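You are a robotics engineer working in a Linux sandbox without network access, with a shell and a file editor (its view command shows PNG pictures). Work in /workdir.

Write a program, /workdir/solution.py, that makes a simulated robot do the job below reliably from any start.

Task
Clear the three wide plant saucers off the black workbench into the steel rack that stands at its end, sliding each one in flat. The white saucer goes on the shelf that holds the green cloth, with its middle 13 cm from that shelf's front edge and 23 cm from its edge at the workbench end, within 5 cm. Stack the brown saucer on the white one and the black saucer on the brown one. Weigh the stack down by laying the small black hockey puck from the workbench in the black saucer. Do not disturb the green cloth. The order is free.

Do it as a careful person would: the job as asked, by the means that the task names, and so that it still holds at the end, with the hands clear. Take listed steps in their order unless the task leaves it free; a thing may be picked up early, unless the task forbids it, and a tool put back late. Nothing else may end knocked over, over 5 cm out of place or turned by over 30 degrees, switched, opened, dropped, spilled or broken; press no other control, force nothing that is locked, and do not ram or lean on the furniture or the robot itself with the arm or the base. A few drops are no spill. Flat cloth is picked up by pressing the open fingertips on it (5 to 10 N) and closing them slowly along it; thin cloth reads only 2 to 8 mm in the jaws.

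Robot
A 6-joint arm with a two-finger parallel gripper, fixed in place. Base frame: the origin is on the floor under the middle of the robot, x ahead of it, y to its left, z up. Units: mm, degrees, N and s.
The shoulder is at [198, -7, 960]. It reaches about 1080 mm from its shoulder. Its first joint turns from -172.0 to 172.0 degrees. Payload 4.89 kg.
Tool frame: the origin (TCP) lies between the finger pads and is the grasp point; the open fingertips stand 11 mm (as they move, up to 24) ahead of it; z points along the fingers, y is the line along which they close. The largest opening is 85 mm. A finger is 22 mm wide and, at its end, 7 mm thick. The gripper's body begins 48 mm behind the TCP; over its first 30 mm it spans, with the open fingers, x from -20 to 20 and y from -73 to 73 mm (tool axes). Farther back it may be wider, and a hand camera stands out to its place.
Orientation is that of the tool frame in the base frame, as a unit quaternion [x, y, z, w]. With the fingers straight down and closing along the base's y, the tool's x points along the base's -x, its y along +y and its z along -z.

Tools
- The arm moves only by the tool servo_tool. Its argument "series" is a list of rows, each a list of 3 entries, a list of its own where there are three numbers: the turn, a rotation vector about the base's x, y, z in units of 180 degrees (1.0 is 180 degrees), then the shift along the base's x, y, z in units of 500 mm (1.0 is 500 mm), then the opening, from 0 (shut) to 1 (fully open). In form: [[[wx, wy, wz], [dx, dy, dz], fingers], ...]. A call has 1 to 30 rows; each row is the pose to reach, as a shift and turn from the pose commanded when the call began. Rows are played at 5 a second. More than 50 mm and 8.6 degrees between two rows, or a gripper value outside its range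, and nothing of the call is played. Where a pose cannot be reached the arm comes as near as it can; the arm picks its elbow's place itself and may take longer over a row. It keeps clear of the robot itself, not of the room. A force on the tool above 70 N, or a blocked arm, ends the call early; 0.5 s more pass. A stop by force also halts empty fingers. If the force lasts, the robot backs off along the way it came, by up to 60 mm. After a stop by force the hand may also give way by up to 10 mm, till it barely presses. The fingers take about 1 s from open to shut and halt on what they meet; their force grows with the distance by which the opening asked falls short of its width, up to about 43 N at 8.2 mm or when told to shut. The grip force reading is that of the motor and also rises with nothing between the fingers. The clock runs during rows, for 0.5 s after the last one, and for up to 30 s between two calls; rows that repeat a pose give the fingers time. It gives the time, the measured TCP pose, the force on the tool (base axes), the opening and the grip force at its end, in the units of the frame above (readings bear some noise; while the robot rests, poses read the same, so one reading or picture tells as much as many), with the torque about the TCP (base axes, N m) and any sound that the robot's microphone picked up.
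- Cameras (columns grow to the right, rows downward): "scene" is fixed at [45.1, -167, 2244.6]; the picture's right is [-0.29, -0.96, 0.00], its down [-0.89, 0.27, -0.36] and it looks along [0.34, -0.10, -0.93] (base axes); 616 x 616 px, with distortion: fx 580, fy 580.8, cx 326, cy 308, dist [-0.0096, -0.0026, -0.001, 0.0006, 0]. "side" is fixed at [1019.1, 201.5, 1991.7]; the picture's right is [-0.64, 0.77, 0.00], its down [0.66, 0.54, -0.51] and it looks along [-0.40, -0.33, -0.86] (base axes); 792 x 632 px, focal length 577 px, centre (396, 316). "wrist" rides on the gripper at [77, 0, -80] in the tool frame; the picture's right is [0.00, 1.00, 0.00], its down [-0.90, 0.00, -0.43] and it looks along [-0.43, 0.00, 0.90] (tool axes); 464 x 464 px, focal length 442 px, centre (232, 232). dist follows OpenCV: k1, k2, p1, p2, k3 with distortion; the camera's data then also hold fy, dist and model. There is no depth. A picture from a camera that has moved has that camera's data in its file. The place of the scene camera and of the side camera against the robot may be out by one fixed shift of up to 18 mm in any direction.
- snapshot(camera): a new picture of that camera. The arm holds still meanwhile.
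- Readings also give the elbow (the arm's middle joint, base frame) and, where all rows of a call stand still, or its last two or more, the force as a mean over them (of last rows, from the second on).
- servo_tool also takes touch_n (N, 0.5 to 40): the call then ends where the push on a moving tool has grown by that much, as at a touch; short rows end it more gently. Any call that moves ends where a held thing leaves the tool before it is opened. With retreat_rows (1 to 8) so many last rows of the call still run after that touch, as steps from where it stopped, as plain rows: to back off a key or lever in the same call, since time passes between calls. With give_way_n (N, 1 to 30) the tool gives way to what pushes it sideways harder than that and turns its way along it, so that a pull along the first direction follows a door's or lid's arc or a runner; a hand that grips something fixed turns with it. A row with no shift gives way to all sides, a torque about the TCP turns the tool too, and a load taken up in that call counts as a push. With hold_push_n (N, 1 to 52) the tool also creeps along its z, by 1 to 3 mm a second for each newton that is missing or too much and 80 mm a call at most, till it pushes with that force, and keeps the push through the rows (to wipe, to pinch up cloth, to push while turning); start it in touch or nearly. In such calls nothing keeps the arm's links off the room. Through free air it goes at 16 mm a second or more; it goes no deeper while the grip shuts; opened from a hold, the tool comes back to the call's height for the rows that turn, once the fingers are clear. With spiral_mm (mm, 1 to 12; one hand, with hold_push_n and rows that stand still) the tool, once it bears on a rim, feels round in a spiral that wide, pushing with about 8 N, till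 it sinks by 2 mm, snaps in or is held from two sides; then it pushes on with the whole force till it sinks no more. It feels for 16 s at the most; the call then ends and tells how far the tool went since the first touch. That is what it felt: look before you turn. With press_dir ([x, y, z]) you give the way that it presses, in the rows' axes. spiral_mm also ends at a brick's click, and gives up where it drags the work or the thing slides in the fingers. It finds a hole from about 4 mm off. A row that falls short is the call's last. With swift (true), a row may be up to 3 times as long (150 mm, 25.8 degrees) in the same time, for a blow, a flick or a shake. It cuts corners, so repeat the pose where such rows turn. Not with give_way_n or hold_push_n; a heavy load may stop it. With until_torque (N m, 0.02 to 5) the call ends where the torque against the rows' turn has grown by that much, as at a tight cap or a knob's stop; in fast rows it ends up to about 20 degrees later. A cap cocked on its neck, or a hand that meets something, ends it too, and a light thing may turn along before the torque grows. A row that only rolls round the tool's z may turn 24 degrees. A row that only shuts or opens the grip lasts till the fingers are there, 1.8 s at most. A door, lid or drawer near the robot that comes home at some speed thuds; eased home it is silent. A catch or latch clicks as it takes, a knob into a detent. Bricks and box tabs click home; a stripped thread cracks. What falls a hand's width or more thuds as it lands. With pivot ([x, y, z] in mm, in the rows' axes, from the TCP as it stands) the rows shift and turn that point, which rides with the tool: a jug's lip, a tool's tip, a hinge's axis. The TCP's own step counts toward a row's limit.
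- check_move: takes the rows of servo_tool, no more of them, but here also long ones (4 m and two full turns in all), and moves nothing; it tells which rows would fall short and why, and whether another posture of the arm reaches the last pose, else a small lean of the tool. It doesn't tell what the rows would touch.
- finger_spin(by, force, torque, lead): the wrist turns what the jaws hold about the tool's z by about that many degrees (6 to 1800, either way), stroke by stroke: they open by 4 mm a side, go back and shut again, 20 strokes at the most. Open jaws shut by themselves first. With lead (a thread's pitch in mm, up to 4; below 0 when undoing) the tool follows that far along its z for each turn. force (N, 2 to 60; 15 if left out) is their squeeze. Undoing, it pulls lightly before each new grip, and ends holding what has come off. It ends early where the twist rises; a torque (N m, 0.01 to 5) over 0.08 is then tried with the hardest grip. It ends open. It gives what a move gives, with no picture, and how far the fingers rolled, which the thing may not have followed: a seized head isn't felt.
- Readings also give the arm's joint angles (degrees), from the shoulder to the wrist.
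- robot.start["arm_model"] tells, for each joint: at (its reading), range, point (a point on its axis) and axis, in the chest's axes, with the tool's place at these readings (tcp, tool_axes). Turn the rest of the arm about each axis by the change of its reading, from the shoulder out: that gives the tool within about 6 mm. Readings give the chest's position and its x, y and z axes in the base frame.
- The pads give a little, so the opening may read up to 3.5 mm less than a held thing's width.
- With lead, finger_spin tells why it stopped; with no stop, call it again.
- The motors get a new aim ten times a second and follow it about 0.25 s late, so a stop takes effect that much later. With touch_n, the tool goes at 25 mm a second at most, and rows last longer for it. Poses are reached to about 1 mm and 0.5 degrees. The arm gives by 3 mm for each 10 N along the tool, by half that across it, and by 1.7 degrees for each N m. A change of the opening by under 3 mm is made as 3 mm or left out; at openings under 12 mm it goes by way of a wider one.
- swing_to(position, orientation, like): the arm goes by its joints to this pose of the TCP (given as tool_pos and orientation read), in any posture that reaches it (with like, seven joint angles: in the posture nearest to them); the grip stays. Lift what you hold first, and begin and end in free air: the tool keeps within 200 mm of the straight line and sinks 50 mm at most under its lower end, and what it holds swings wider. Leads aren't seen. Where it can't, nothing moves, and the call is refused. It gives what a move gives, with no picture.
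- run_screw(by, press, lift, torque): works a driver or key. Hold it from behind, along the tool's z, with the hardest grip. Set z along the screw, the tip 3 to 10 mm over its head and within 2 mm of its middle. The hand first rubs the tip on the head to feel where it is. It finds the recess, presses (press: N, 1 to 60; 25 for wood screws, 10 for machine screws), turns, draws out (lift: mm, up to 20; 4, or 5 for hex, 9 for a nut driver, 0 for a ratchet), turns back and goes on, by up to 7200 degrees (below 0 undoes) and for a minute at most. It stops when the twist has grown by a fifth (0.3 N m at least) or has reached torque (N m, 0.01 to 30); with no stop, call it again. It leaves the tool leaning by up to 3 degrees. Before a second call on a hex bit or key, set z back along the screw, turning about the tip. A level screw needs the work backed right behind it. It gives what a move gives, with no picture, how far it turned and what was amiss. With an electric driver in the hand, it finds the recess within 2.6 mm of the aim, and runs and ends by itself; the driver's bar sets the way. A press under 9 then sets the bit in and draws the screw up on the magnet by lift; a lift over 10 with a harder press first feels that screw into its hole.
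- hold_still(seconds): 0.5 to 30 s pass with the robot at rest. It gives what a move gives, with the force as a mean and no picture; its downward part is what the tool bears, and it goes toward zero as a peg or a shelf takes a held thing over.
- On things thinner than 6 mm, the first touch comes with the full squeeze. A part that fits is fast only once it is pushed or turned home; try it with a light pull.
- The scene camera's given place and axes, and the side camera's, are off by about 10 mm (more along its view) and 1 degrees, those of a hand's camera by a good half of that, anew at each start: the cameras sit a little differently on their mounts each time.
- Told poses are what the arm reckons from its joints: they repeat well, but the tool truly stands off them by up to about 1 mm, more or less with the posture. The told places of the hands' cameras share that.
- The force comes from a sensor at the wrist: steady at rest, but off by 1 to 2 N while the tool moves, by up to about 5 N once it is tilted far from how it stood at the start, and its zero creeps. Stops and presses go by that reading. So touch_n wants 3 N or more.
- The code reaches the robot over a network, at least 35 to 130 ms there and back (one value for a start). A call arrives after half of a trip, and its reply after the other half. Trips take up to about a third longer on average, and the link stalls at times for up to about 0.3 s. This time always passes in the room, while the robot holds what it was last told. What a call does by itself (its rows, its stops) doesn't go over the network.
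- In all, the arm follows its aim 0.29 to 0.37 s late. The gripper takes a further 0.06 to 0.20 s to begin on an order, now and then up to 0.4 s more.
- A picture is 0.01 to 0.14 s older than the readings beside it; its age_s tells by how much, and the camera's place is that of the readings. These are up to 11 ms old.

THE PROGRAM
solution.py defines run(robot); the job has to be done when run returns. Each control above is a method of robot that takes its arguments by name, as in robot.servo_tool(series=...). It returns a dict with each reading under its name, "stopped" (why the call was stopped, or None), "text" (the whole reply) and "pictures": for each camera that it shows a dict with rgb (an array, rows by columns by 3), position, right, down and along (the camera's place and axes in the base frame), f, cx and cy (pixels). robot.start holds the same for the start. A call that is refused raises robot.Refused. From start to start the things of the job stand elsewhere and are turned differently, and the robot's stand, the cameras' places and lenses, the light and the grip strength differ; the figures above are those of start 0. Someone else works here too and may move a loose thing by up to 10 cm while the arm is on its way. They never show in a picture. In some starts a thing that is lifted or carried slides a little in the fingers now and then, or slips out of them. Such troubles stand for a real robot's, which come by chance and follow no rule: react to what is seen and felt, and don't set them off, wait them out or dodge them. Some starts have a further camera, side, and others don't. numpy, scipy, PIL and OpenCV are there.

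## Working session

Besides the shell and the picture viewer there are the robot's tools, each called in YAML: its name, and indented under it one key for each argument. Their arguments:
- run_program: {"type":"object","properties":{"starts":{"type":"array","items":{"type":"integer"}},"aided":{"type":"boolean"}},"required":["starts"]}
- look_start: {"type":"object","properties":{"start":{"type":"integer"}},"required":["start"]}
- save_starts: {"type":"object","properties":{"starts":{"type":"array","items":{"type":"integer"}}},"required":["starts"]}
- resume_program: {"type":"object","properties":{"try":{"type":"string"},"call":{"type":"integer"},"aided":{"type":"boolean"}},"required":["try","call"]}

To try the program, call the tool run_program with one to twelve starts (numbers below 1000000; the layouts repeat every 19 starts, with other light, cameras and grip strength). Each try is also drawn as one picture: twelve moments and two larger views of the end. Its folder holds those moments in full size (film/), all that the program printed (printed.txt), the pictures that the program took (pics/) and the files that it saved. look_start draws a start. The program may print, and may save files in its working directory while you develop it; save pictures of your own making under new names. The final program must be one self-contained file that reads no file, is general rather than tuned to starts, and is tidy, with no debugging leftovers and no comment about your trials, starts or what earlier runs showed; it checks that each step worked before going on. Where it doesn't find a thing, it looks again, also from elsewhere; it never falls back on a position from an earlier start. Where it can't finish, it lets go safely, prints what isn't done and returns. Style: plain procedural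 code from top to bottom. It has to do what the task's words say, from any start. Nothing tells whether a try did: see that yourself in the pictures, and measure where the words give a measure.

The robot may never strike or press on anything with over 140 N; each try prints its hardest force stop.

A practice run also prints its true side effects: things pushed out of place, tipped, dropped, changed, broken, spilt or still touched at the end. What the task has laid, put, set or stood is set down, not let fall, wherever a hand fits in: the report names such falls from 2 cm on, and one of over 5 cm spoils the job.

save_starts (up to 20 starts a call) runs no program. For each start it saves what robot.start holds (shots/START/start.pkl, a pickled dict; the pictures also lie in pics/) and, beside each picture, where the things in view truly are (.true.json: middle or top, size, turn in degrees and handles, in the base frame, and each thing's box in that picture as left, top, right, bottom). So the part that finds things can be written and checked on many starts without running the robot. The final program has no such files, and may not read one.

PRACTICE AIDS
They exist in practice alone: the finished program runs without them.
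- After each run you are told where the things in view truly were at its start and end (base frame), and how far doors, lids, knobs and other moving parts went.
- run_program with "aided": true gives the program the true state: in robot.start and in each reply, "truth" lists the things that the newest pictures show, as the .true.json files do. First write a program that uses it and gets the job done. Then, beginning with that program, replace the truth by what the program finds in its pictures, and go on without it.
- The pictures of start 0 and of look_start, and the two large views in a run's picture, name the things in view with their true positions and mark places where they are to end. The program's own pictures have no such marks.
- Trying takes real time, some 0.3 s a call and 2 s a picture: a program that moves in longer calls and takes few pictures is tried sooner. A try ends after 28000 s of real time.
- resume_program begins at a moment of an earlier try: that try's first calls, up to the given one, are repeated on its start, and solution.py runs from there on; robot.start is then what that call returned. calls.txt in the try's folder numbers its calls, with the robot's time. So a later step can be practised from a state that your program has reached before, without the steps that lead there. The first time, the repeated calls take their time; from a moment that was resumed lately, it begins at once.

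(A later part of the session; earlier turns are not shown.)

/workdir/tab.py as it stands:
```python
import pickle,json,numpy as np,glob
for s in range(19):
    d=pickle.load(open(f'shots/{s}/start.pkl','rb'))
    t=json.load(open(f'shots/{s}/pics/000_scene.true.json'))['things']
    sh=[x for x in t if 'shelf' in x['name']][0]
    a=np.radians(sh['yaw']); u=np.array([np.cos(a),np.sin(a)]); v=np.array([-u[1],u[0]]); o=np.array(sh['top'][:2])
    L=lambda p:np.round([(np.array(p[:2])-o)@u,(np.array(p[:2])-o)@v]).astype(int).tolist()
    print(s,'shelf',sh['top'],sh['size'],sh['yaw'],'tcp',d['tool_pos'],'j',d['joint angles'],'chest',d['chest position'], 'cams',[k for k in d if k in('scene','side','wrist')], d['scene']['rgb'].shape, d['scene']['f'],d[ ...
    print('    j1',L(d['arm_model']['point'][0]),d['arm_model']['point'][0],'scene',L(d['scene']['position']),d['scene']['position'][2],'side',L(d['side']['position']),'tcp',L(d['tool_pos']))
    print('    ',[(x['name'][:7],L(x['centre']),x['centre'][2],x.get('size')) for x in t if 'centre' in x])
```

View /workdir/m_scene0.png

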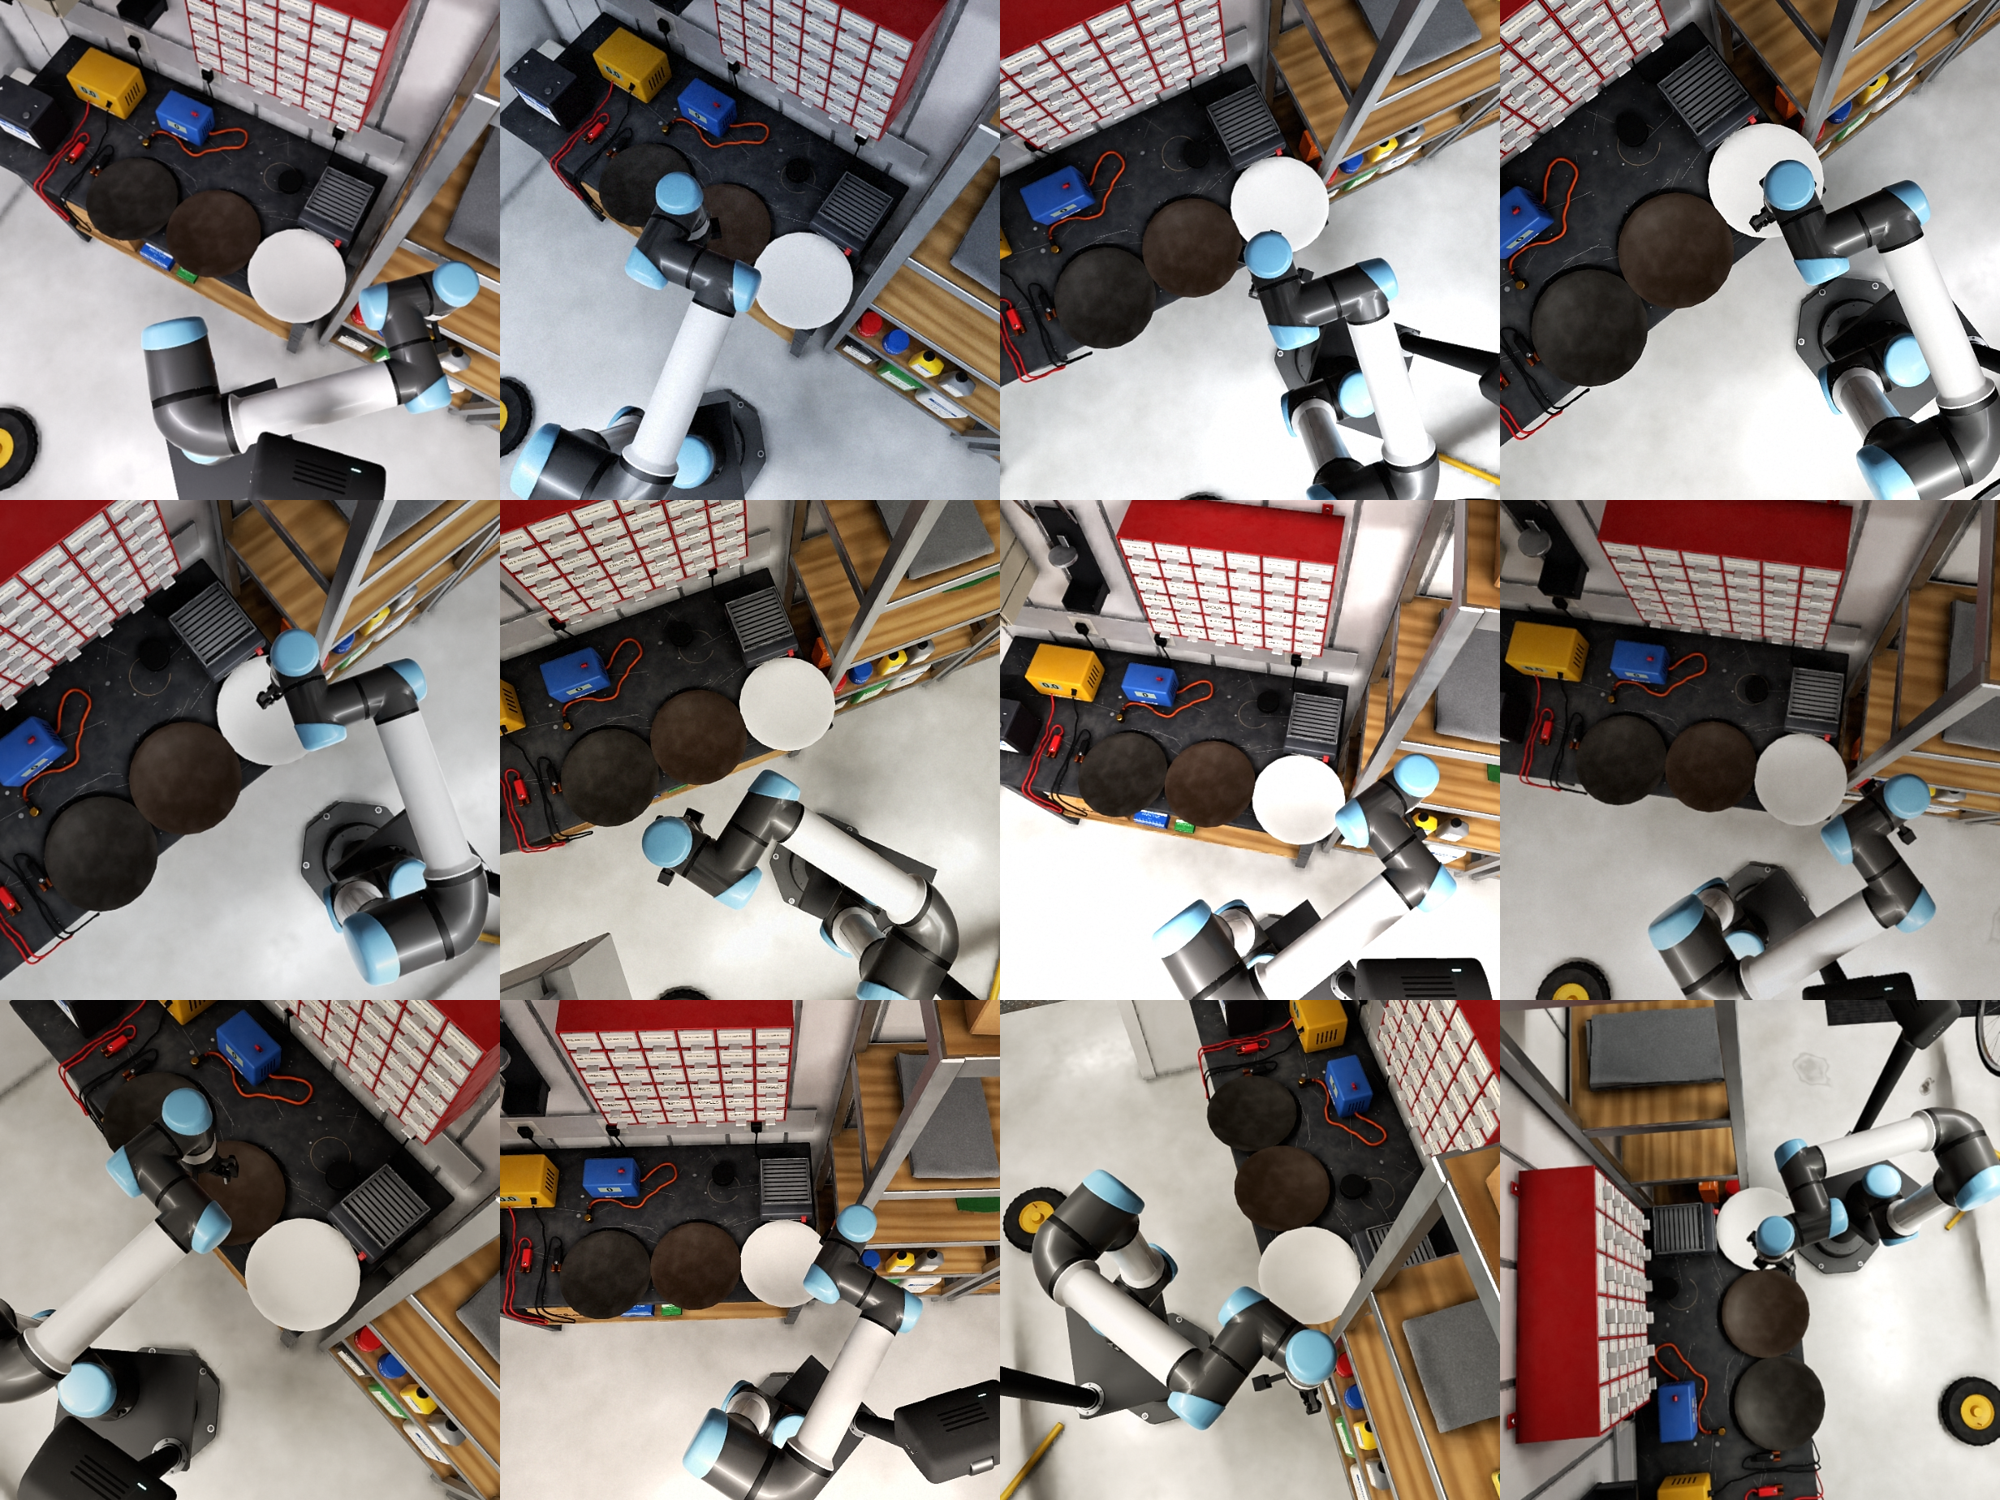

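```bash
cd /workdir; sed -i "s/d\['scene'\]/d['pictures']['scene']/g; s/d\['wrist'\]/d['pictures']['wrist']/g; s/d\['side'\]/d['pictures']['side']/g; s/for k in d if k in/for k in d['pictures'] if k in/" tab.py; python3 tab.py
```

```text
0 shelf [226.0, -877.0, 980.0] [600.0, 380.0] -135.0 tcp [167.5, -527.2, 1182.9] j [-92.8, 4.3, 0.0, 79.7, 83.9, 90.1, -92.8] chest [-0.0, 0.0, 960.0] cams ['scene', 'wrist', 'side'] (616, 616, 3) 580.0 [-0.0096 -0.0026 -0.001   0.0006  0.    ] radial 442.1 (464, 464, 3) None
    j1 [-503, -738] [60.0, 0.0, 0.0] scene [-374, -630] 2244.6 side [-1323, -202] tcp [-206, -289]
     [('plant s', [-500, -230], 891.0, [280.0, 280.0, 22.0]), ('plant s', [-786, -230], 891.0, [280.0, 280.0, 22.0]), ('plant s', [-1070, -250], 891.0, [280.0, 280.0, 22.0]), ('hockey ', [-659, 38], 893.0, [73.0, 73.0, 25.0]), ('glass c', [137, -13], 983.0, None), ('car tow', [-141, -11], 1371.0, None), ('glove d', [-435, -91], 916.0, None)]
1 shelf [948.0, 226.0, 980.0] [600.0, 380.0] -45.0 tcp [185.0, 436.5, 1230.5] j [56.9, -6.4, 0.0, 83.1, 76.7, 90.0, 56.9] chest [0.0, 0.1, 960.0] cams ['scene', 'wrist', 'side'] (616, 616, 3) 601.8 [-0.0096 -0.0026 -0.001   0.0006  0.    ] radial 442.1 (464, 464, 3) None
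    j1 [-468, -788] [60.0, 0.0, 0.0] scene [-361, -594] 2258.3 side [-1505, -220] tcp [-688, -391]
     [('plant s', [-501, -231], 891.0, [280.0, 280.0, 22.0]), ('plant s', [-786, -230], 891.0, [280.0, 280.0, 22.0]), ('plant s', [-1071, -250], 891.0, [280.0, 280.0, 22.0]), ('hockey ', [-708, 60], 893.0, [73.0, 73.0, 25.0]), ('glass c', [137, -13], 983.0, None)]
2 shelf [226.0, -948.0, 980.0] [600.0, 380.0] -135.0 tcp [401.4, -220.1, 1237.8] j [-52.1, -12.7, 0.0, 87.1, 74.4, 90.0, -52.1] chest [0.2, -0.0, 960.0] cams ['scene', 'wrist', 'side'] (616, 616, 3) 585.6 [-0.0096 -0.0026 -0.001   0.0006  0.    ] radial 442.1 (464, 464, 3) None
    j1 [-553, -788] [60.0, 0.0, 0.0] scene [-698, -457] 2280.8 side [-1833, -164] tcp [-639, -391]
     [('plant s', [-501, -231], 891.0, [280.0, 280.0, 22.0]), ('plant s', [-786, -230], 891.0, [280.0, 280.0, 22.0]), ('plant s', [-1071, -250], 891.0, [280.0, 280.0, 22.0]), ('hockey ', [-655, 15], 893.0, [73.0, 73.0, 25.0]), ('glass c', [137, -13], 983.0, None)]
3 shelf [830.0, -510.0, 980.0] [600.0, 380.0] -90.0 tcp [503.3, 28.6, 1176.2] j [-13.9, -9.0, 0.0, 93.4, 84.3, 90.0, -13.9] chest [0.1, 0.1, 960.1] cams ['scene', 'wrist', 'side'] (616, 616, 3) 684.7 [-0.0096 -0.0026 -0.001   0.0006  0.    ] radial 442.1 (464, 464, 3) None
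    j1 [-510, -770] [60.0, 0.0, 0.0] scene [-658, -391] 2302.7 side [-1425, 54] tcp [-539, -327]
     [('plant s', [-500, -230], 891.0, [280.0, 280.0, 22.0]), ('plant s', [-785, -230], 891.0, [280.0, 280.0, 22.0]), ('plant s', [-1070, -250], 891.0, [280.0, 280.0, 22.0]), ('hockey ', [-688, 77], 893.0, [73.0, 73.0, 25.0]), ('glass c', [137, -12], 983.0, None), ('glove d', [-435, -91], 916.0, None), ('glove d', [-490, 17], 917.0, [170.0, 200.0, 75.0])]
4 shelf [830.0, -510.0, 980.0] [600.0, 380.0] -90.0 tcp [588.0, -33.7, 1169.5] j [-18.3, 2.9, 0.0, 83.1, 85.9, 90.1, -18.5] chest [0.1, 0.0, 960.1] cams ['scene', 'wrist', 'side'] (616, 616, 3) 672.6 [-0.0096 -0.0026 -0.001   0.0006  0.    ] radial 442.1 (464, 464, 3) None
    j1 [-510, -770] [60.0, 0.0, 0.0] scene [-652, -391] 2303.6 side [-1544, -69] tcp [-476, -242]
     [('plant s', [-500, -230], 891.0, [280.0, 280.0, 22.0]), ('plant s', [-785, -230], 891.0, [280.0, 280.0, 22.0]), ('plant s', [-1070, -250], 891.0, [280.0, 280.0, 22.0]), ('hockey ', [-655, 73], 893.0, [73.0, 73.0, 25.0]), ('glass c', [137, -12], 983.0, None), ('glove d', [-435, -91], 916.0, None), ('glove d', [-490, 17], 917.0, [170.0, 200.0, 75.0]), ('reflect', [-544, 140], 1240.0, None), ('chain l', [-544, 140], 1294.0, None), ('cable e', [-623, 140], 1240.0, None), ('toggles', [-544, 140], 1348.0, None), ('spoke n', [-623, 140], 1294.0, None), ('coin ce', [-623, 140], 1348.0, None), ('tube pa', [-702, 140], 1240.0, None)]
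5 shelf [948.0, 226.0, 980.0] [600.0, 380.0] -45.0 tcp [-4.8, 473.4, 1256.9] j [81.5, -2.2, 0.0, 75.3, 73.1, 90.0, 81.5] chest [0.0, 0.2, 960.0] cams ['scene', 'wrist', 'side'] (616, 616, 3) 566.5 [-0.0096 -0.0026 -0.001   0.0006  0.    ] radial 442.1 (464, 464, 3) None
    j1 [-468, -788] [60.0, 0.0, 0.0] scene [-691, -511] 2267.4 side [-1470, -268] tcp [-849, -499]
     [('plant s', [-501, -231], 891.0, [280.0, 280.0, 22.0]), ('plant s', [-786, -230], 891.0, [280.0, 280.0, 22.0]), ('plant s', [-1071, -250], 891.0, [280.0, 280.0, 22.0]), ('hockey ', [-728, 95], 893.0, [73.0, 73.0, 25.0]), ('glass c', [137, -13], 983.0, None)]
6 shelf [226.0, -877.0, 980.0] [600.0, 380.0] -135.0 tcp [206.1, -424.1, 1225.8] j [-88.4, -7.4, 0.0, 84.7, 77.3, 90.0, -88.3] chest [0.1, 0.1, 959.9] cams ['scene', 'wrist', 'side'] (616, 616, 3) 547.9 [-0.0096 -0.0026 -0.001   0.0006  0.    ] radial 442.1 (464, 464, 3) None
    j1 [-503, -738] [60.0, 0.0, 0.0] scene [-498, -639] 2242.7 side [-1181, -318] tcp [-306, -334]
     [('plant s', [-500, -230], 891.0, [280.0, 280.0, 22.0]), ('plant s', [-786, -230], 891.0, [280.0, 280.0, 22.0]), ('plant s', [-1071, -250], 891.0, [280.0, 280.0, 22.0]), ('hockey ', [-658, 92], 893.0, [73.0, 73.0, 25.0]), ('glass c', [137, -13], 983.0, None), ('car tow', [-142, -11], 1371.0, None), ('glove d', [-435, -91], 916.0, None)]
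7 shelf [156.0, -948.0, 980.0] [600.0, 380.0] -135.0 tcp [175.4, -466.5, 1273.4] j [-92.3, -1.1, 0.0, 71.7, 70.6, 90.0, -92.4] chest [-0.0, 0.0, 960.0] cams ['scene', 'wrist', 'side'] (616, 616, 3) 563.7 [-0.0096 -0.0026 -0.001   0.0006  0.    ] radial 442.1 (464, 464, 3) None
    j1 [-602, -738] [60.0, 0.0, 0.0] scene [-577, -446] 2301.6 side [-1522, -425] tcp [-354, -327]
     [('plant s', [-500, -231], 891.0, [280.0, 280.0, 22.0]), ('plant s', [-785, -231], 891.0, [280.0, 280.0, 22.0]), ('plant s', [-1070, -251], 891.0, [280.0, 280.0, 22.0]), ('hockey ', [-680, 37], 893.0, [73.0, 73.0, 25.0]), ('glass c', [138, -13], 983.0, None), ('car tow', [-141, -11], 1371.0, None), ('glove d', [-436, -92], 916.0, None)]
8 shelf [191.0, -983.0, 980.0] [600.0, 380.0] -135.0 tcp [510.0, -232.1, 1188.2] j [-42.6, -0.2, 0.0, 83.6, 83.4, 90.0, -42.6] chest [-0.0, 0.0, 960.0] cams ['scene', 'wrist', 'side'] (616, 616, 3) 697.6 [-0.0096 -0.0026 -0.001   0.0006  0.    ] radial 442.1 (464, 464, 3) None
    j1 [-602, -788] [60.0, 0.0, 0.0] scene [-361, -501] 2289.4 side [429, -886] tcp [-757, -305]
     [('plant s', [-500, -230], 891.0, [280.0, 280.0, 22.0]), ('plant s', [-785, -231], 891.0, [280.0, 280.0, 22.0]), ('plant s', [-1071, -250], 891.0, [280.0, 280.0, 22.0]), ('hockey ', [-634, 21], 893.0, [73.0, 73.0, 25.0]), ('glass c', [137, -13], 983.0, None), ('rack bo', [-781, 140], 1240.0, None)]
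9 shelf [226.0, -877.0, 980.0] [600.0, 380.0] -135.0 tcp [284.5, -379.6, 1175.6] j [-77.1, -9.5, 0.0, 93.9, 84.4, 90.0, -77.1] chest [0.1, 0.0, 960.0] cams ['scene', 'wrist', 'side'] (616, 616, 3) 544.3 [-0.0096 -0.0026 -0.001   0.0006  0.    ] radial 442.1 (464, 464, 3) None
    j1 [-503, -738] [60.0, 0.0, 0.0] scene [-582, -595] 2254.2 side [-1562, -181] tcp [-393, -310]
     [('plant s', [-500, -230], 891.0, [280.0, 280.0, 22.0]), ('plant s', [-786, -230], 891.0, [280.0, 280.0, 22.0]), ('plant s', [-1071, -250], 891.0, [280.0, 280.0, 22.0]), ('hockey ', [-699, 89], 893.0, [73.0, 73.0, 25.0]), ('glass c', [137, -13], 983.0, None), ('glove d', [-435, -91], 916.0, None), ('glove d', [-491, 17], 917.0, [170.0, 200.0, 75.0]), ('car tow', [-142, -11], 1371.0, None)]
10 shelf [830.0, -510.0, 980.0] [600.0, 380.0] -90.0 tcp [470.1, -304.4, 1219.9] j [-51.8, 1.2, 0.0, 77.4, 78.5, 90.0, -51.7] chest [-0.0, -0.0, 960.0] cams ['scene', 'wrist', 'side'] (616, 616, 3) 610.3 [-0.0096 -0.0026 -0.001   0.0006  0.    ] radial 442.1 (464, 464, 3) None
    j1 [-510, -770] [60.0, 0.0, 0.0] scene [-105, -450] 2255.1 side [-1332, 22] tcp [-206, -360]
     [('plant s', [-500, -230], 891.0, [280.0, 280.0, 22.0]), ('plant s', [-785, -230], 891.0, [280.0, 280.0, 22.0]), ('plant s', [-1070, -250], 891.0, [280.0, 280.0, 22.0]), ('hockey ', [-733, -22], 893.0, [73.0, 73.0, 25.0]), ('glass c', [137, -12], 983.0, None), ('car tow', [-142, -11], 1371.0, None), ('car spo', [80, -90], 1376.0, None)]
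11 shelf [226.0, -735.0, 980.0] [600.0, 380.0] -135.0 tcp [506.1, -103.2, 1187.7] j [-30.0, -6.9, 0.0, 89.9, 83.0, 90.0, -29.9] chest [-0.1, 0.1, 960.0] cams ['scene', 'wrist', 'side'] (616, 616, 3) 514.2 [-0.0096 -0.0026 -0.001   0.0006  0.    ] radial 442.1 (464, 464, 3) None
    j1 [-402, -637] [60.0, 0.0, 0.0] scene [-806, -198] 2287.8 side [-1482, -309] tcp [-645, -249]
     [('plant s', [-500, -230], 891.0, [280.0, 280.0, 22.0]), ('plant s', [-785, -229], 891.0, [280.0, 280.0, 22.0]), ('plant s', [-1070, -250], 891.0, [280.0, 280.0, 22.0]), ('hockey ', [-677, 93], 893.0, [73.0, 73.0, 25.0]), ('glass c', [138, -12], 983.0, None), ('glove d', [-435, -91], 916.0, None), ('cable e', [-622, 141], 1240.0, None), ('tube pa', [-701, 141], 1240.0, None), ('spoke n', [-622, 141], 1294.0, None), ('reflect', [-544, 141], 1240.0, None), ('staples', [-701, 141], 1294.0, None), ('glove d', [-490, 18], 917.0, [170.0, 200.0, 75.0]), ('rack bo', [-780, 141], 1240.0, None), ('chain l', [-544, 141], 1294.0, None), ('coin ce', [-622, 141], 1348.0, None)]
12 shelf [156.0, -948.0, 980.0] [600.0, 380.0] -135.0 tcp [337.5, -332.8, 1243.1] j [-68.2, -8.9, 0.0, 83.3, 74.5, 90.0, -68.1] chest [-0.0, 0.1, 960.1] cams ['scene', 'wrist', 'side'] (616, 616, 3) 622.2 [-0.0096 -0.0026 -0.001   0.0006  0.    ] radial 442.1 (464, 464, 3) None
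    j1 [-602, -738] [60.0, 0.0, 0.0] scene [-1528, -182] 1739.0 side [542, -543] tcp [-563, -307]
     [('plant s', [-500, -231], 891.0, [280.0, 280.0, 22.0]), ('plant s', [-785, -231], 891.0, [280.0, 280.0, 22.0]), ('plant s', [-1070, -251], 891.0, [280.0, 280.0, 22.0]), ('hockey ', [-757, 35], 893.0, [73.0, 73.0, 25.0]), ('glass c', [138, -13], 983.0, None), ('glove d', [-436, -92], 916.0, None), ('reflect', [-544, 139], 1240.0, None), ('chain l', [-544, 139], 1294.0, None), ('cable e', [-622, 140], 1240.0, None)]
13 shelf [830.0, -510.0, 980.0] [600.0, 380.0] -90.0 tcp [387.2, 263.5, 1232.6] j [20.2, -11.1, 0.0, 86.7, 75.6, 90.0, 20.2] chest [0.1, 0.0, 960.1] cams ['scene', 'wrist', 'side'] (616, 616, 3) 569.7 [-0.0096 -0.0026 -0.001   0.0006  0.    ] radial 442.1 (464, 464, 3) None
    j1 [-510, -770] [60.0, 0.0, 0.0] scene [-501, -493] 2294.4 side [-1535, -143] tcp [-774, -443]
     [('plant s', [-500, -230], 891.0, [280.0, 280.0, 22.0]), ('plant s', [-785, -230], 891.0, [280.0, 280.0, 22.0]), ('plant s', [-1070, -250], 891.0, [280.0, 280.0, 22.0]), ('hockey ', [-667, 80], 893.0, [73.0, 73.0, 25.0]), ('glass c', [138, -13], 983.0, None)]
14 shelf [226.0, -948.0, 980.0] [600.0, 380.0] -135.0 tcp [338.8, -436.7, 1169.8] j [-72.4, 1.3, 0.0, 84.8, 86.0, 90.1, -72.4] chest [-0.1, 0.1, 959.9] cams ['scene', 'wrist', 'side'] (616, 616, 3) 581.4 [-0.0096 -0.0026 -0.001   0.0006  0.    ] radial 442.1 (464, 464, 3) None
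    j1 [-553, -788] [60.0, 0.0, 0.0] scene [-659, -523] 2269.2 side [-1459, -31] tcp [-441, -282]
     [('plant s', [-501, -231], 891.0, [280.0, 280.0, 22.0]), ('plant s', [-786, -230], 891.0, [280.0, 280.0, 22.0]), ('plant s', [-1071, -250], 891.0, [280.0, 280.0, 22.0]), ('hockey ', [-634, -24], 893.0, [73.0, 73.0, 25.0]), ('glass c', [137, -13], 983.0, None), ('glove d', [-435, -91], 916.0, None), ('glove d', [-491, 17], 917.0, [170.0, 200.0, 75.0]), ('reflect', [-544, 141], 1240.0, None)]
15 shelf [226.0, -948.0, 980.0] [600.0, 380.0] -135.0 tcp [246.7, -376.6, 1217.2] j [-82.2, -11.5, 0.0, 89.3, 77.8, 90.1, -82.1] chest [-0.0, 0.0, 959.9] cams ['scene', 'wrist', 'side'] (616, 616, 3) 551.0 [-0.0096 -0.0026 -0.001   0.0006  0.    ] radial 442.1 (464, 464, 3) None
    j1 [-553, -788] [60.0, 0.0, 0.0] scene [-1337, -119] 1979.7 side [-1707, -608] tcp [-419, -389]
     [('plant s', [-501, -231], 891.0, [280.0, 280.0, 22.0]), ('plant s', [-786, -230], 891.0, [280.0, 280.0, 22.0]), ('plant s', [-1071, -250], 891.0, [280.0, 280.0, 22.0]), ('hockey ', [-705, 76], 893.0, [73.0, 73.0, 25.0]), ('glass c', [137, -13], 983.0, None), ('glove d', [-435, -91], 916.0, None)]
16 shelf [830.0, -560.0, 980.0] [600.0, 380.0] -90.0 tcp [554.8, -80.7, 1175.7] j [-24.8, -1.0, 0.0, 86.3, 85.3, 90.0, -24.8] chest [0.0, -0.1, 960.1] cams ['scene', 'wrist', 'side'] (616, 616, 3) 588.1 [-0.0096 -0.0026 -0.001   0.0006  0.    ] radial 442.1 (464, 464, 3) None
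    j1 [-560, -770] [60.0, 0.0, 0.0] scene [-823, -389] 2263.8 side [-1356, -221] tcp [-479, -275]
     [('plant s', [-500, -230], 891.0, [280.0, 280.0, 22.0]), ('plant s', [-785, -230], 891.0, [280.0, 280.0, 22.0]), ('plant s', [-1070, -250], 891.0, [280.0, 280.0, 22.0]), ('hockey ', [-649, 47], 893.0, [73.0, 73.0, 25.0]), ('glass c', [137, -12], 983.0, None), ('glove d', [-435, -91], 916.0, None), ('glove d', [-490, 17], 917.0, [170.0, 200.0, 75.0]), ('reflect', [-544, 140], 1240.0, None), ('chain l', [-544, 140], 1294.0, None), ('cable e', [-623, 140], 1240.0, None)]
17 shelf [948.0, 226.0, 980.0] [600.0, 380.0] -45.0 tcp [140.0, 452.9, 1254.3] j [63.0, -4.8, 0.0, 78.0, 73.2, 90.0, 63.0] chest [0.2, -0.0, 959.8] cams ['scene', 'wrist', 'side'] (616, 616, 3) 612.0 [-0.0096 -0.0026 -0.001   0.0006  0.    ] radial 442.1 (464, 464, 3) None
    j1 [-468, -788] [60.0, 0.0, 0.0] scene [-116, -430] 2263.2 side [-1770, -389] tcp [-732, -411]
     [('plant s', [-501, -231], 891.0, [280.0, 280.0, 22.0]), ('plant s', [-786, -230], 891.0, [280.0, 280.0, 22.0]), ('plant s', [-1071, -250], 891.0, [280.0, 280.0, 22.0]), ('hockey ', [-709, 115], 893.0, [73.0, 73.0, 25.0]), ('glass c', [137, -13], 983.0, None)]
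18 shelf [830.0, -510.0, 980.0] [600.0, 380.0] -90.0 tcp [457.2, 125.0, 1238.2] j [-1.3, -11.3, 0.0, 86.0, 74.7, 90.0, -1.3] chest [-0.1, 0.0, 960.0] cams ['scene', 'wrist', 'side'] (616, 616, 3) 586.7 [-0.0096 -0.0026 -0.001   0.0006  0.    ] radial 442.1 (464, 464, 3) None
    j1 [-510, -770] [60.0, 0.0, 0.0] scene [-168, -224] 2306.2 side [-1679, 58] tcp [-635, -373]
     [('plant s', [-500, -230], 891.0, [280.0, 280.0, 22.0]), ('plant s', [-785, -230], 891.0, [280.0, 280.0, 22.0]), ('plant s', [-1070, -250], 891.0, [280.0, 280.0, 22.0]), ('hockey ', [-742, 75], 893.0, [73.0, 73.0, 25.0]), ('glass c', [137, -12], 983.0, None)]
```

View /workdir/m_scene1.png

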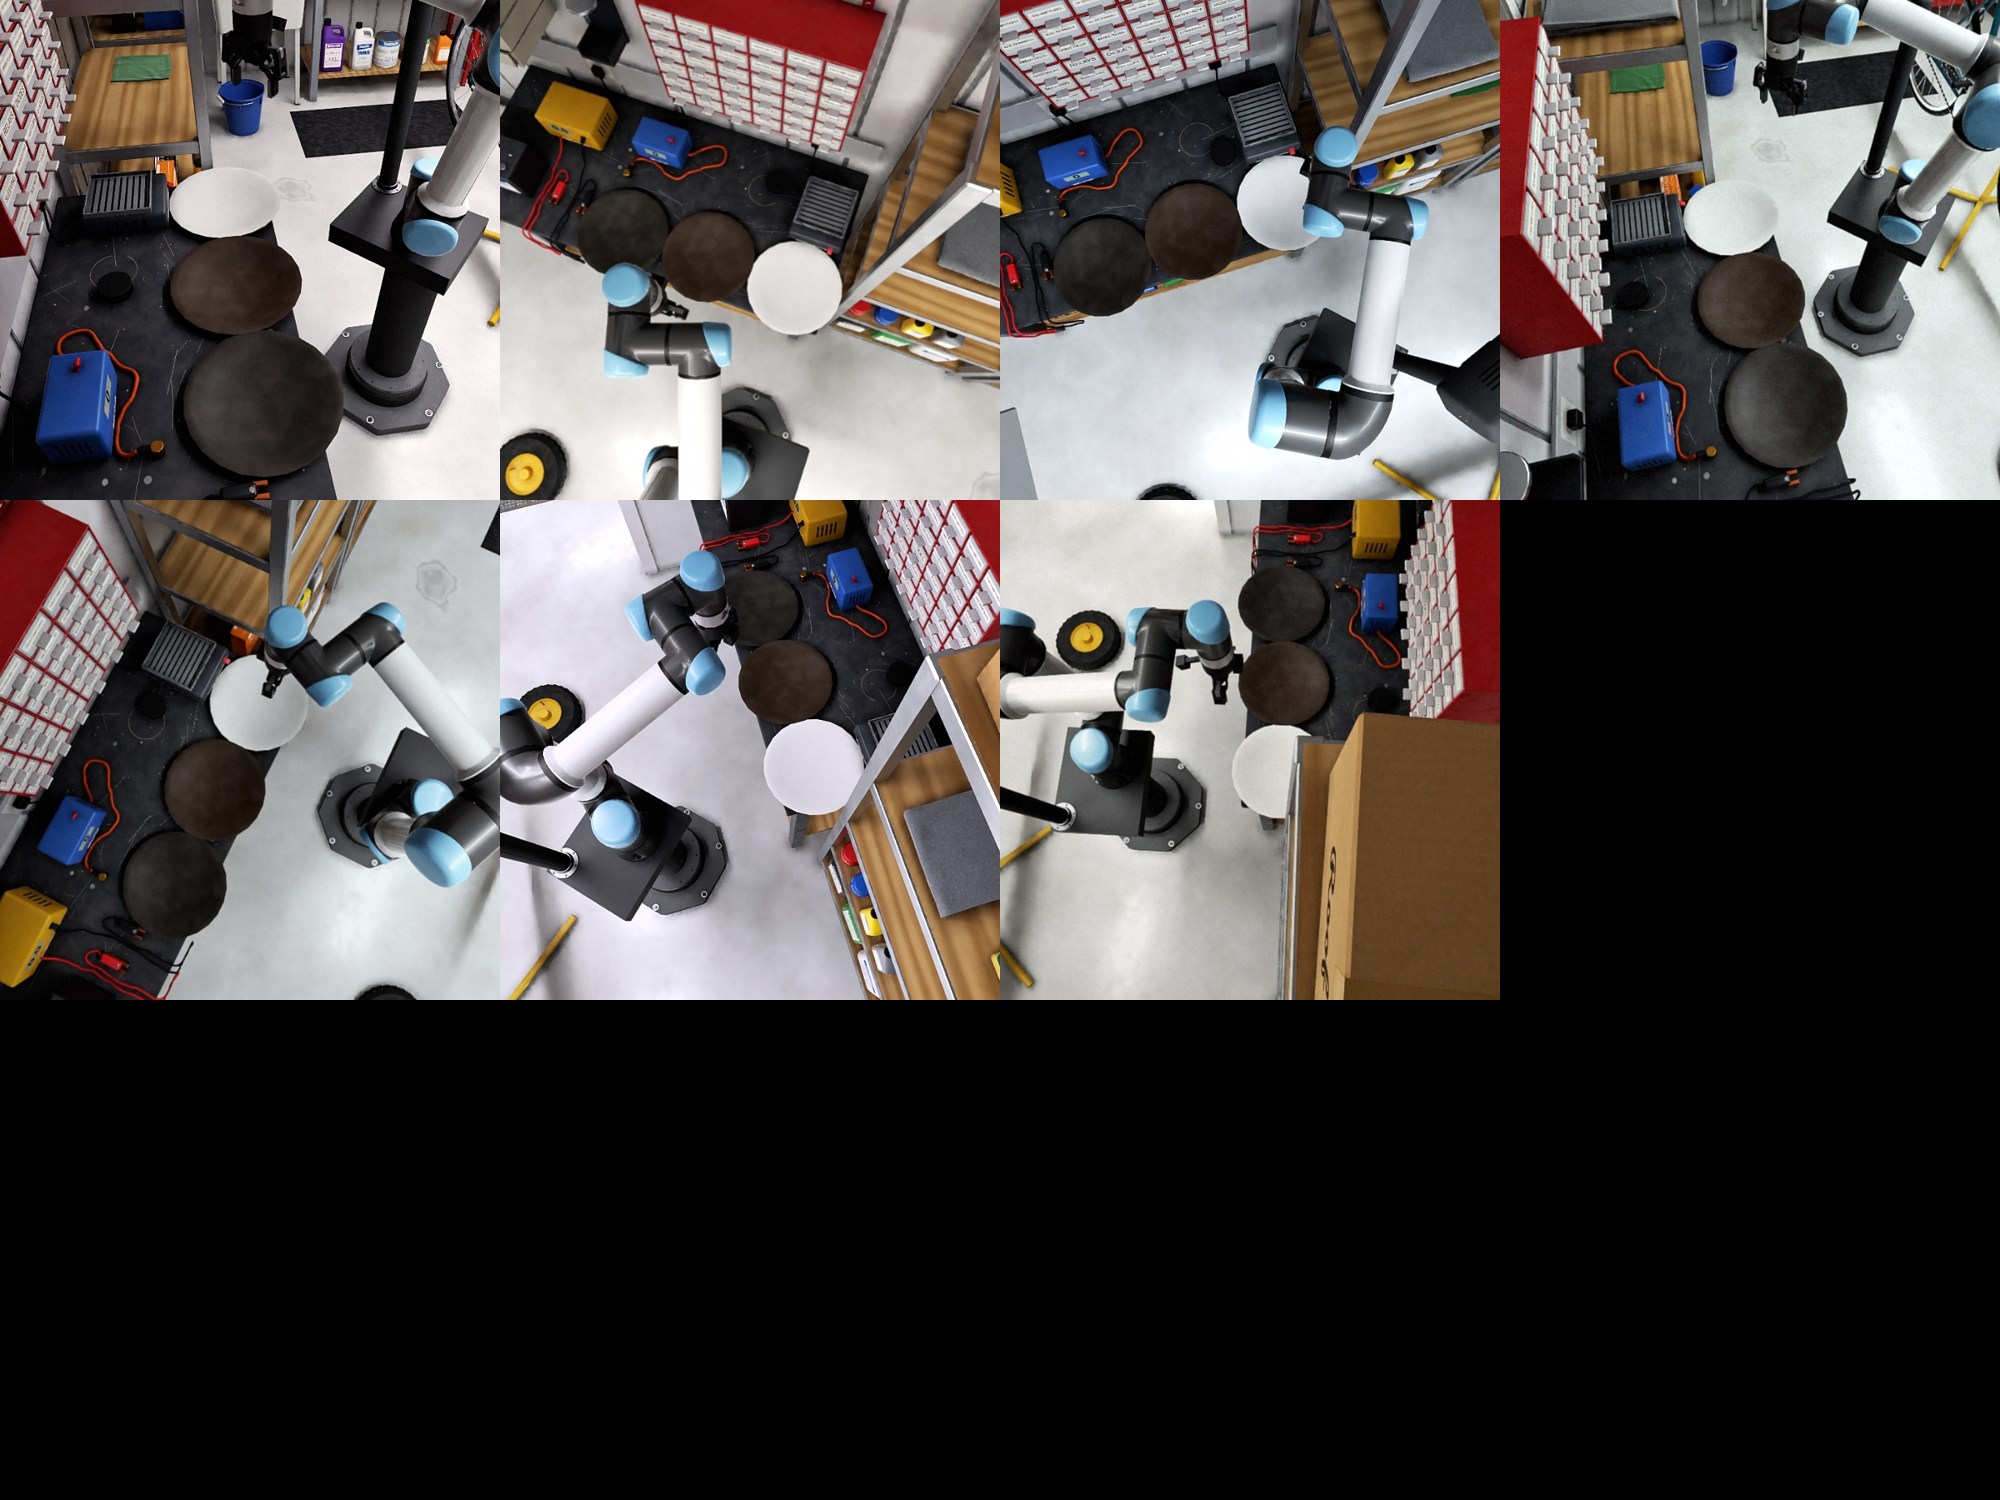

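View /workdir/m_side0.png

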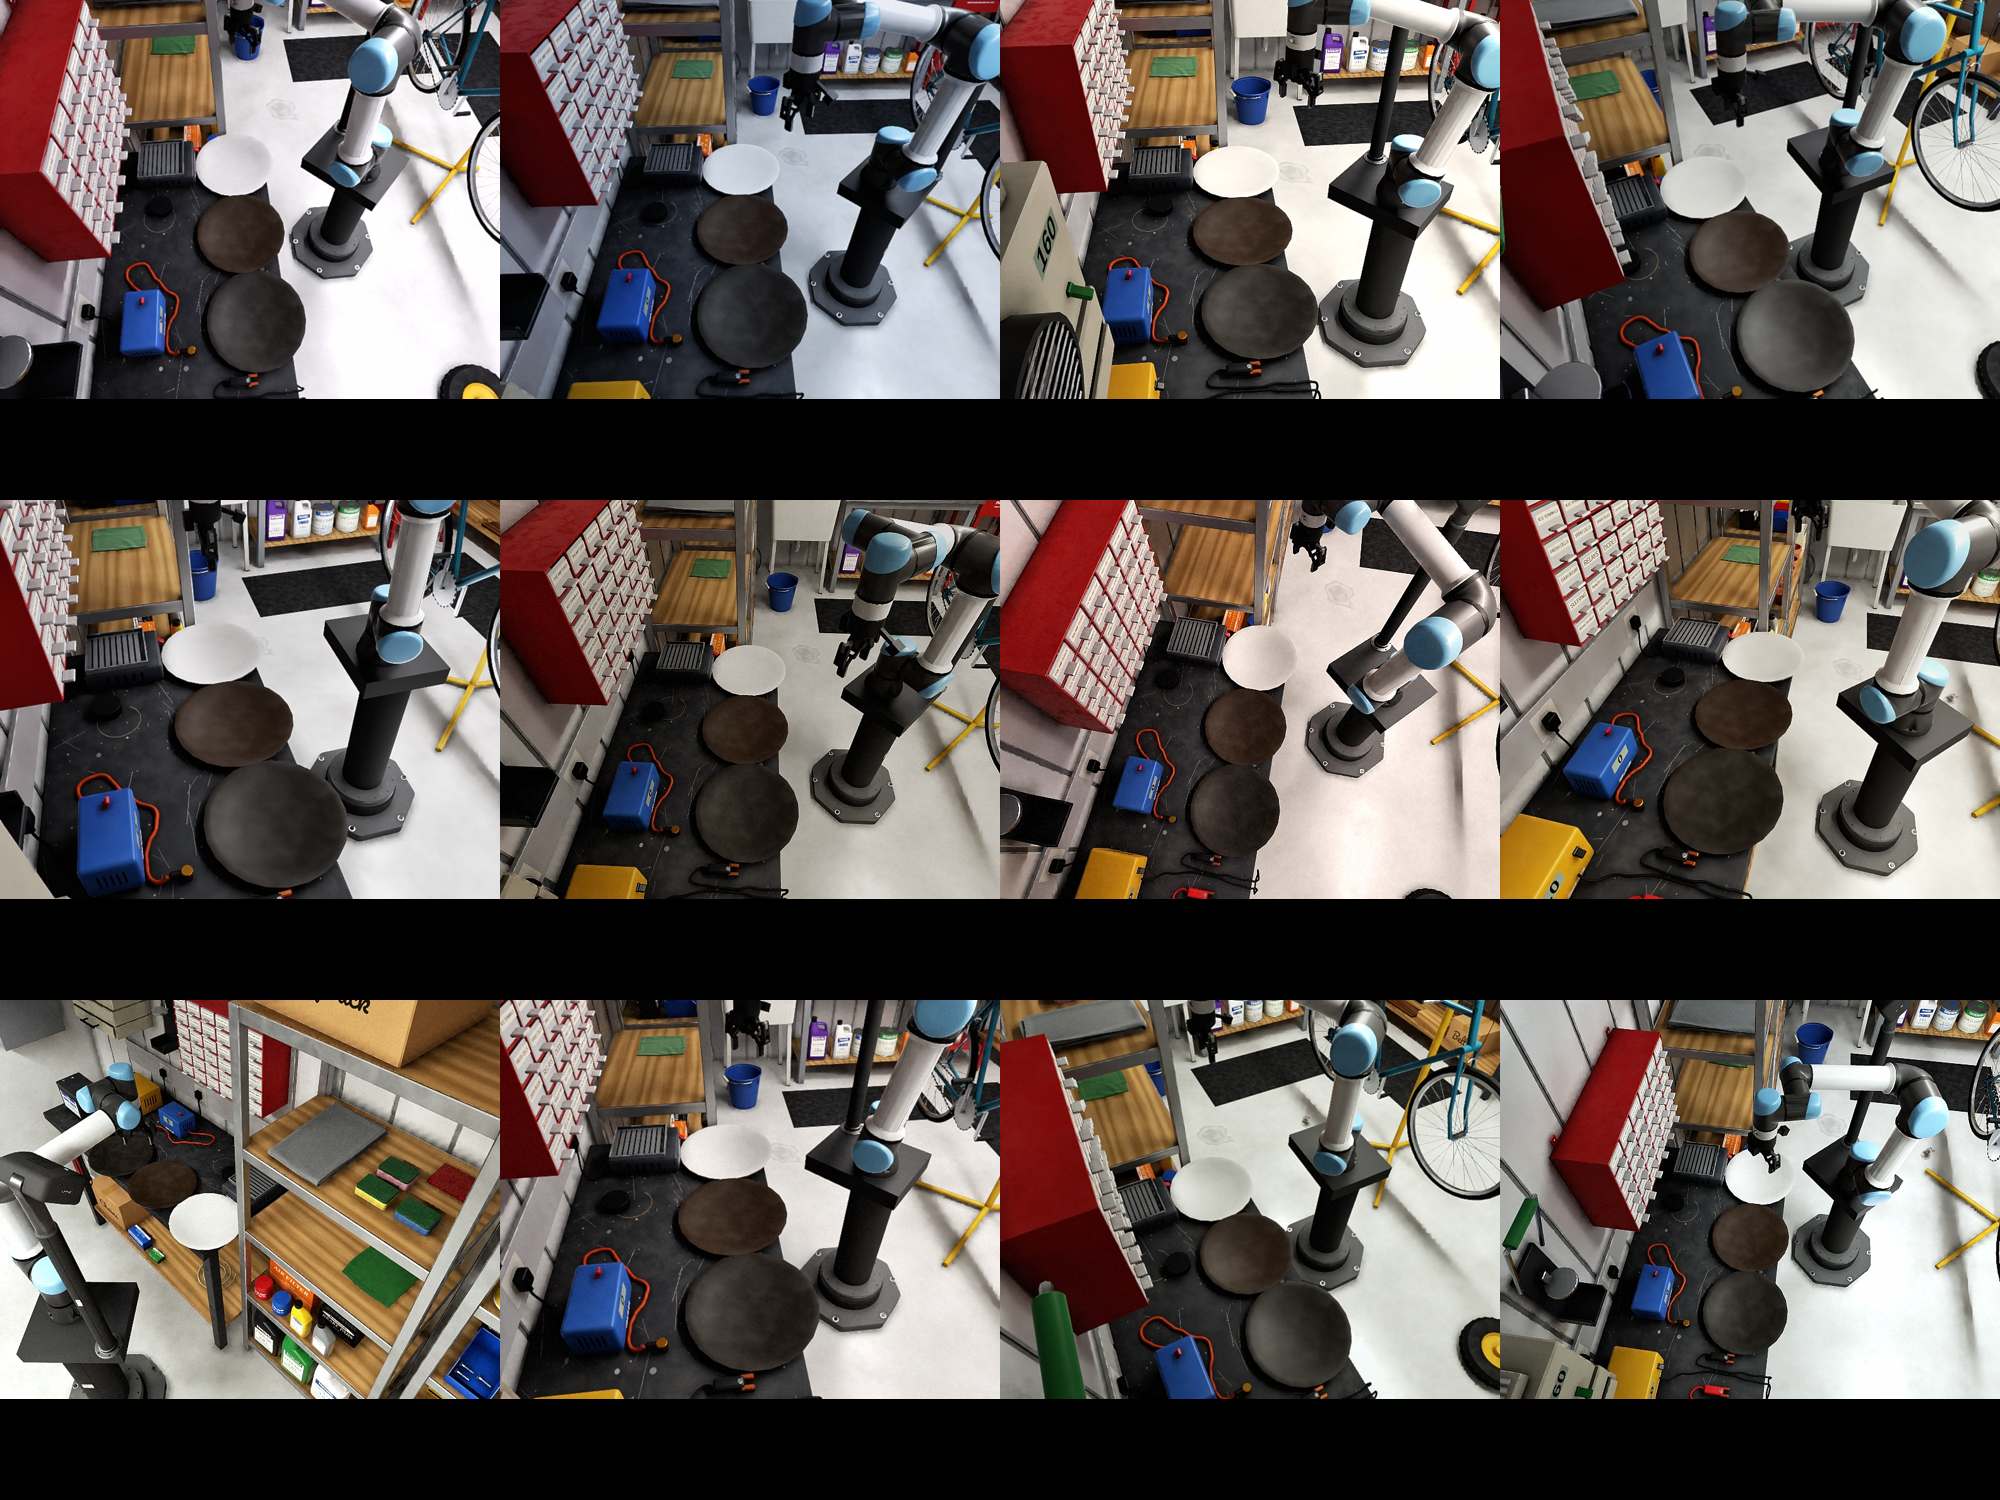

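```bash
cd /workdir; cat > dev.py <<'E'
import pickle,json,numpy as np,cv2
from PIL import Image
def load(s):
    d=pickle.load(open(f'/workdir/shots/{s}/start.pkl','rb'))
    t=json.load(open(f'/workdir/shots/{s}/pics/000_scene.true.json'))['things']
    return d,t
def room(t):
    sh=[x for x in t if 'shelf' in x['name']][0]
    a=np.radians(sh['yaw']); R=np.array([[np.cos(a),-np.sin(a),0],[np.sin(a),np.cos(a),0],[0,0,1]]); o=np.array([*sh['top'][:2],0])
    return R,o
def proj(c,P):
    d=np.asarray(P,float)-np.array(c['position']); z=d@np.array(c['along']); x=d@np.array(c['right'])/z; y=d@np.array(c['down'])/z
    if c.get('dist') is not None:
        k1,k2,p1,p2,k3=c['dist']; r=x*x+y*y; g=1+k1*r+k2*r*r+k3*r**3
        x,y=x*g+2*p1*x*y+p2*(r+2*x*x),y*g+p1*(r+2*y*y)+2*p2*x*y
    return np.stack([c['f']*x+c['cx'],c.get('fy',c['f'])*y+c['cy']],-1)
def rect(c,R,o,z,u0,u1,v0,v1,s=1,gamma=0.6,grid=100):
    U,V=np.meshgrid(np.arange(u0,u1,s),np.arange(v1,v0,-s))
    P=np.stack([U,V,0*U+z],-1)@R.T+o
    p=proj(c,P).astype(np.float32)
    im=cv2.remap(c['rgb'],p[...,0],p[...,1],cv2.INTER_CUBIC)
    im=(255*(im/255.)**gamma).astype(np.uint8)
    if grid:
      for u in range(int(np.ceil(u0/grid))*grid,u1,grid):
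        for v in range(int(np.ceil(v0/grid))*grid,v1,grid):
            q=(int((u-u0)/s),int((v1-v)/s)); cv2.drawMarker(im,q,(0,255,0),cv2.MARKER_CROSS,7)
            if v==int(np.ceil(v0/grid))*grid+grid: cv2.putText(im,str(u),q,0,0.4,(255,0,255))
            if u==int(np.ceil(u0/grid))*grid: cv2.putText(im,str(v),q,0,0.4,(255,0,255))
    return im
E
python3 -c "
from dev import *
ims=[]
for s,c,z in [(5,'scene',880),(12,'scene',880)]:
    d,t=load(s);R,o=room(t)
    ims.append(rect(d['pictures'][c],R,o,z,-1400,-200,-500,300))
Image.fromarray(np.vstack(ims)).save('a.png')
ims=[]
for s,c,z in [(8,'side',980),(12,'scene',980),(12,'side',980),(17,'scene',980)]:
    d,t=load(s);R,o=room(t)
    ims.append(rect(d['pictures'][c],R,o,z,-400,400,-300,300))
Image.fromarray(np.vstack([np.hstack(ims[:2]),np.hstack(ims[2:])])).save('b.png')
"
```

```text
(no output)
```

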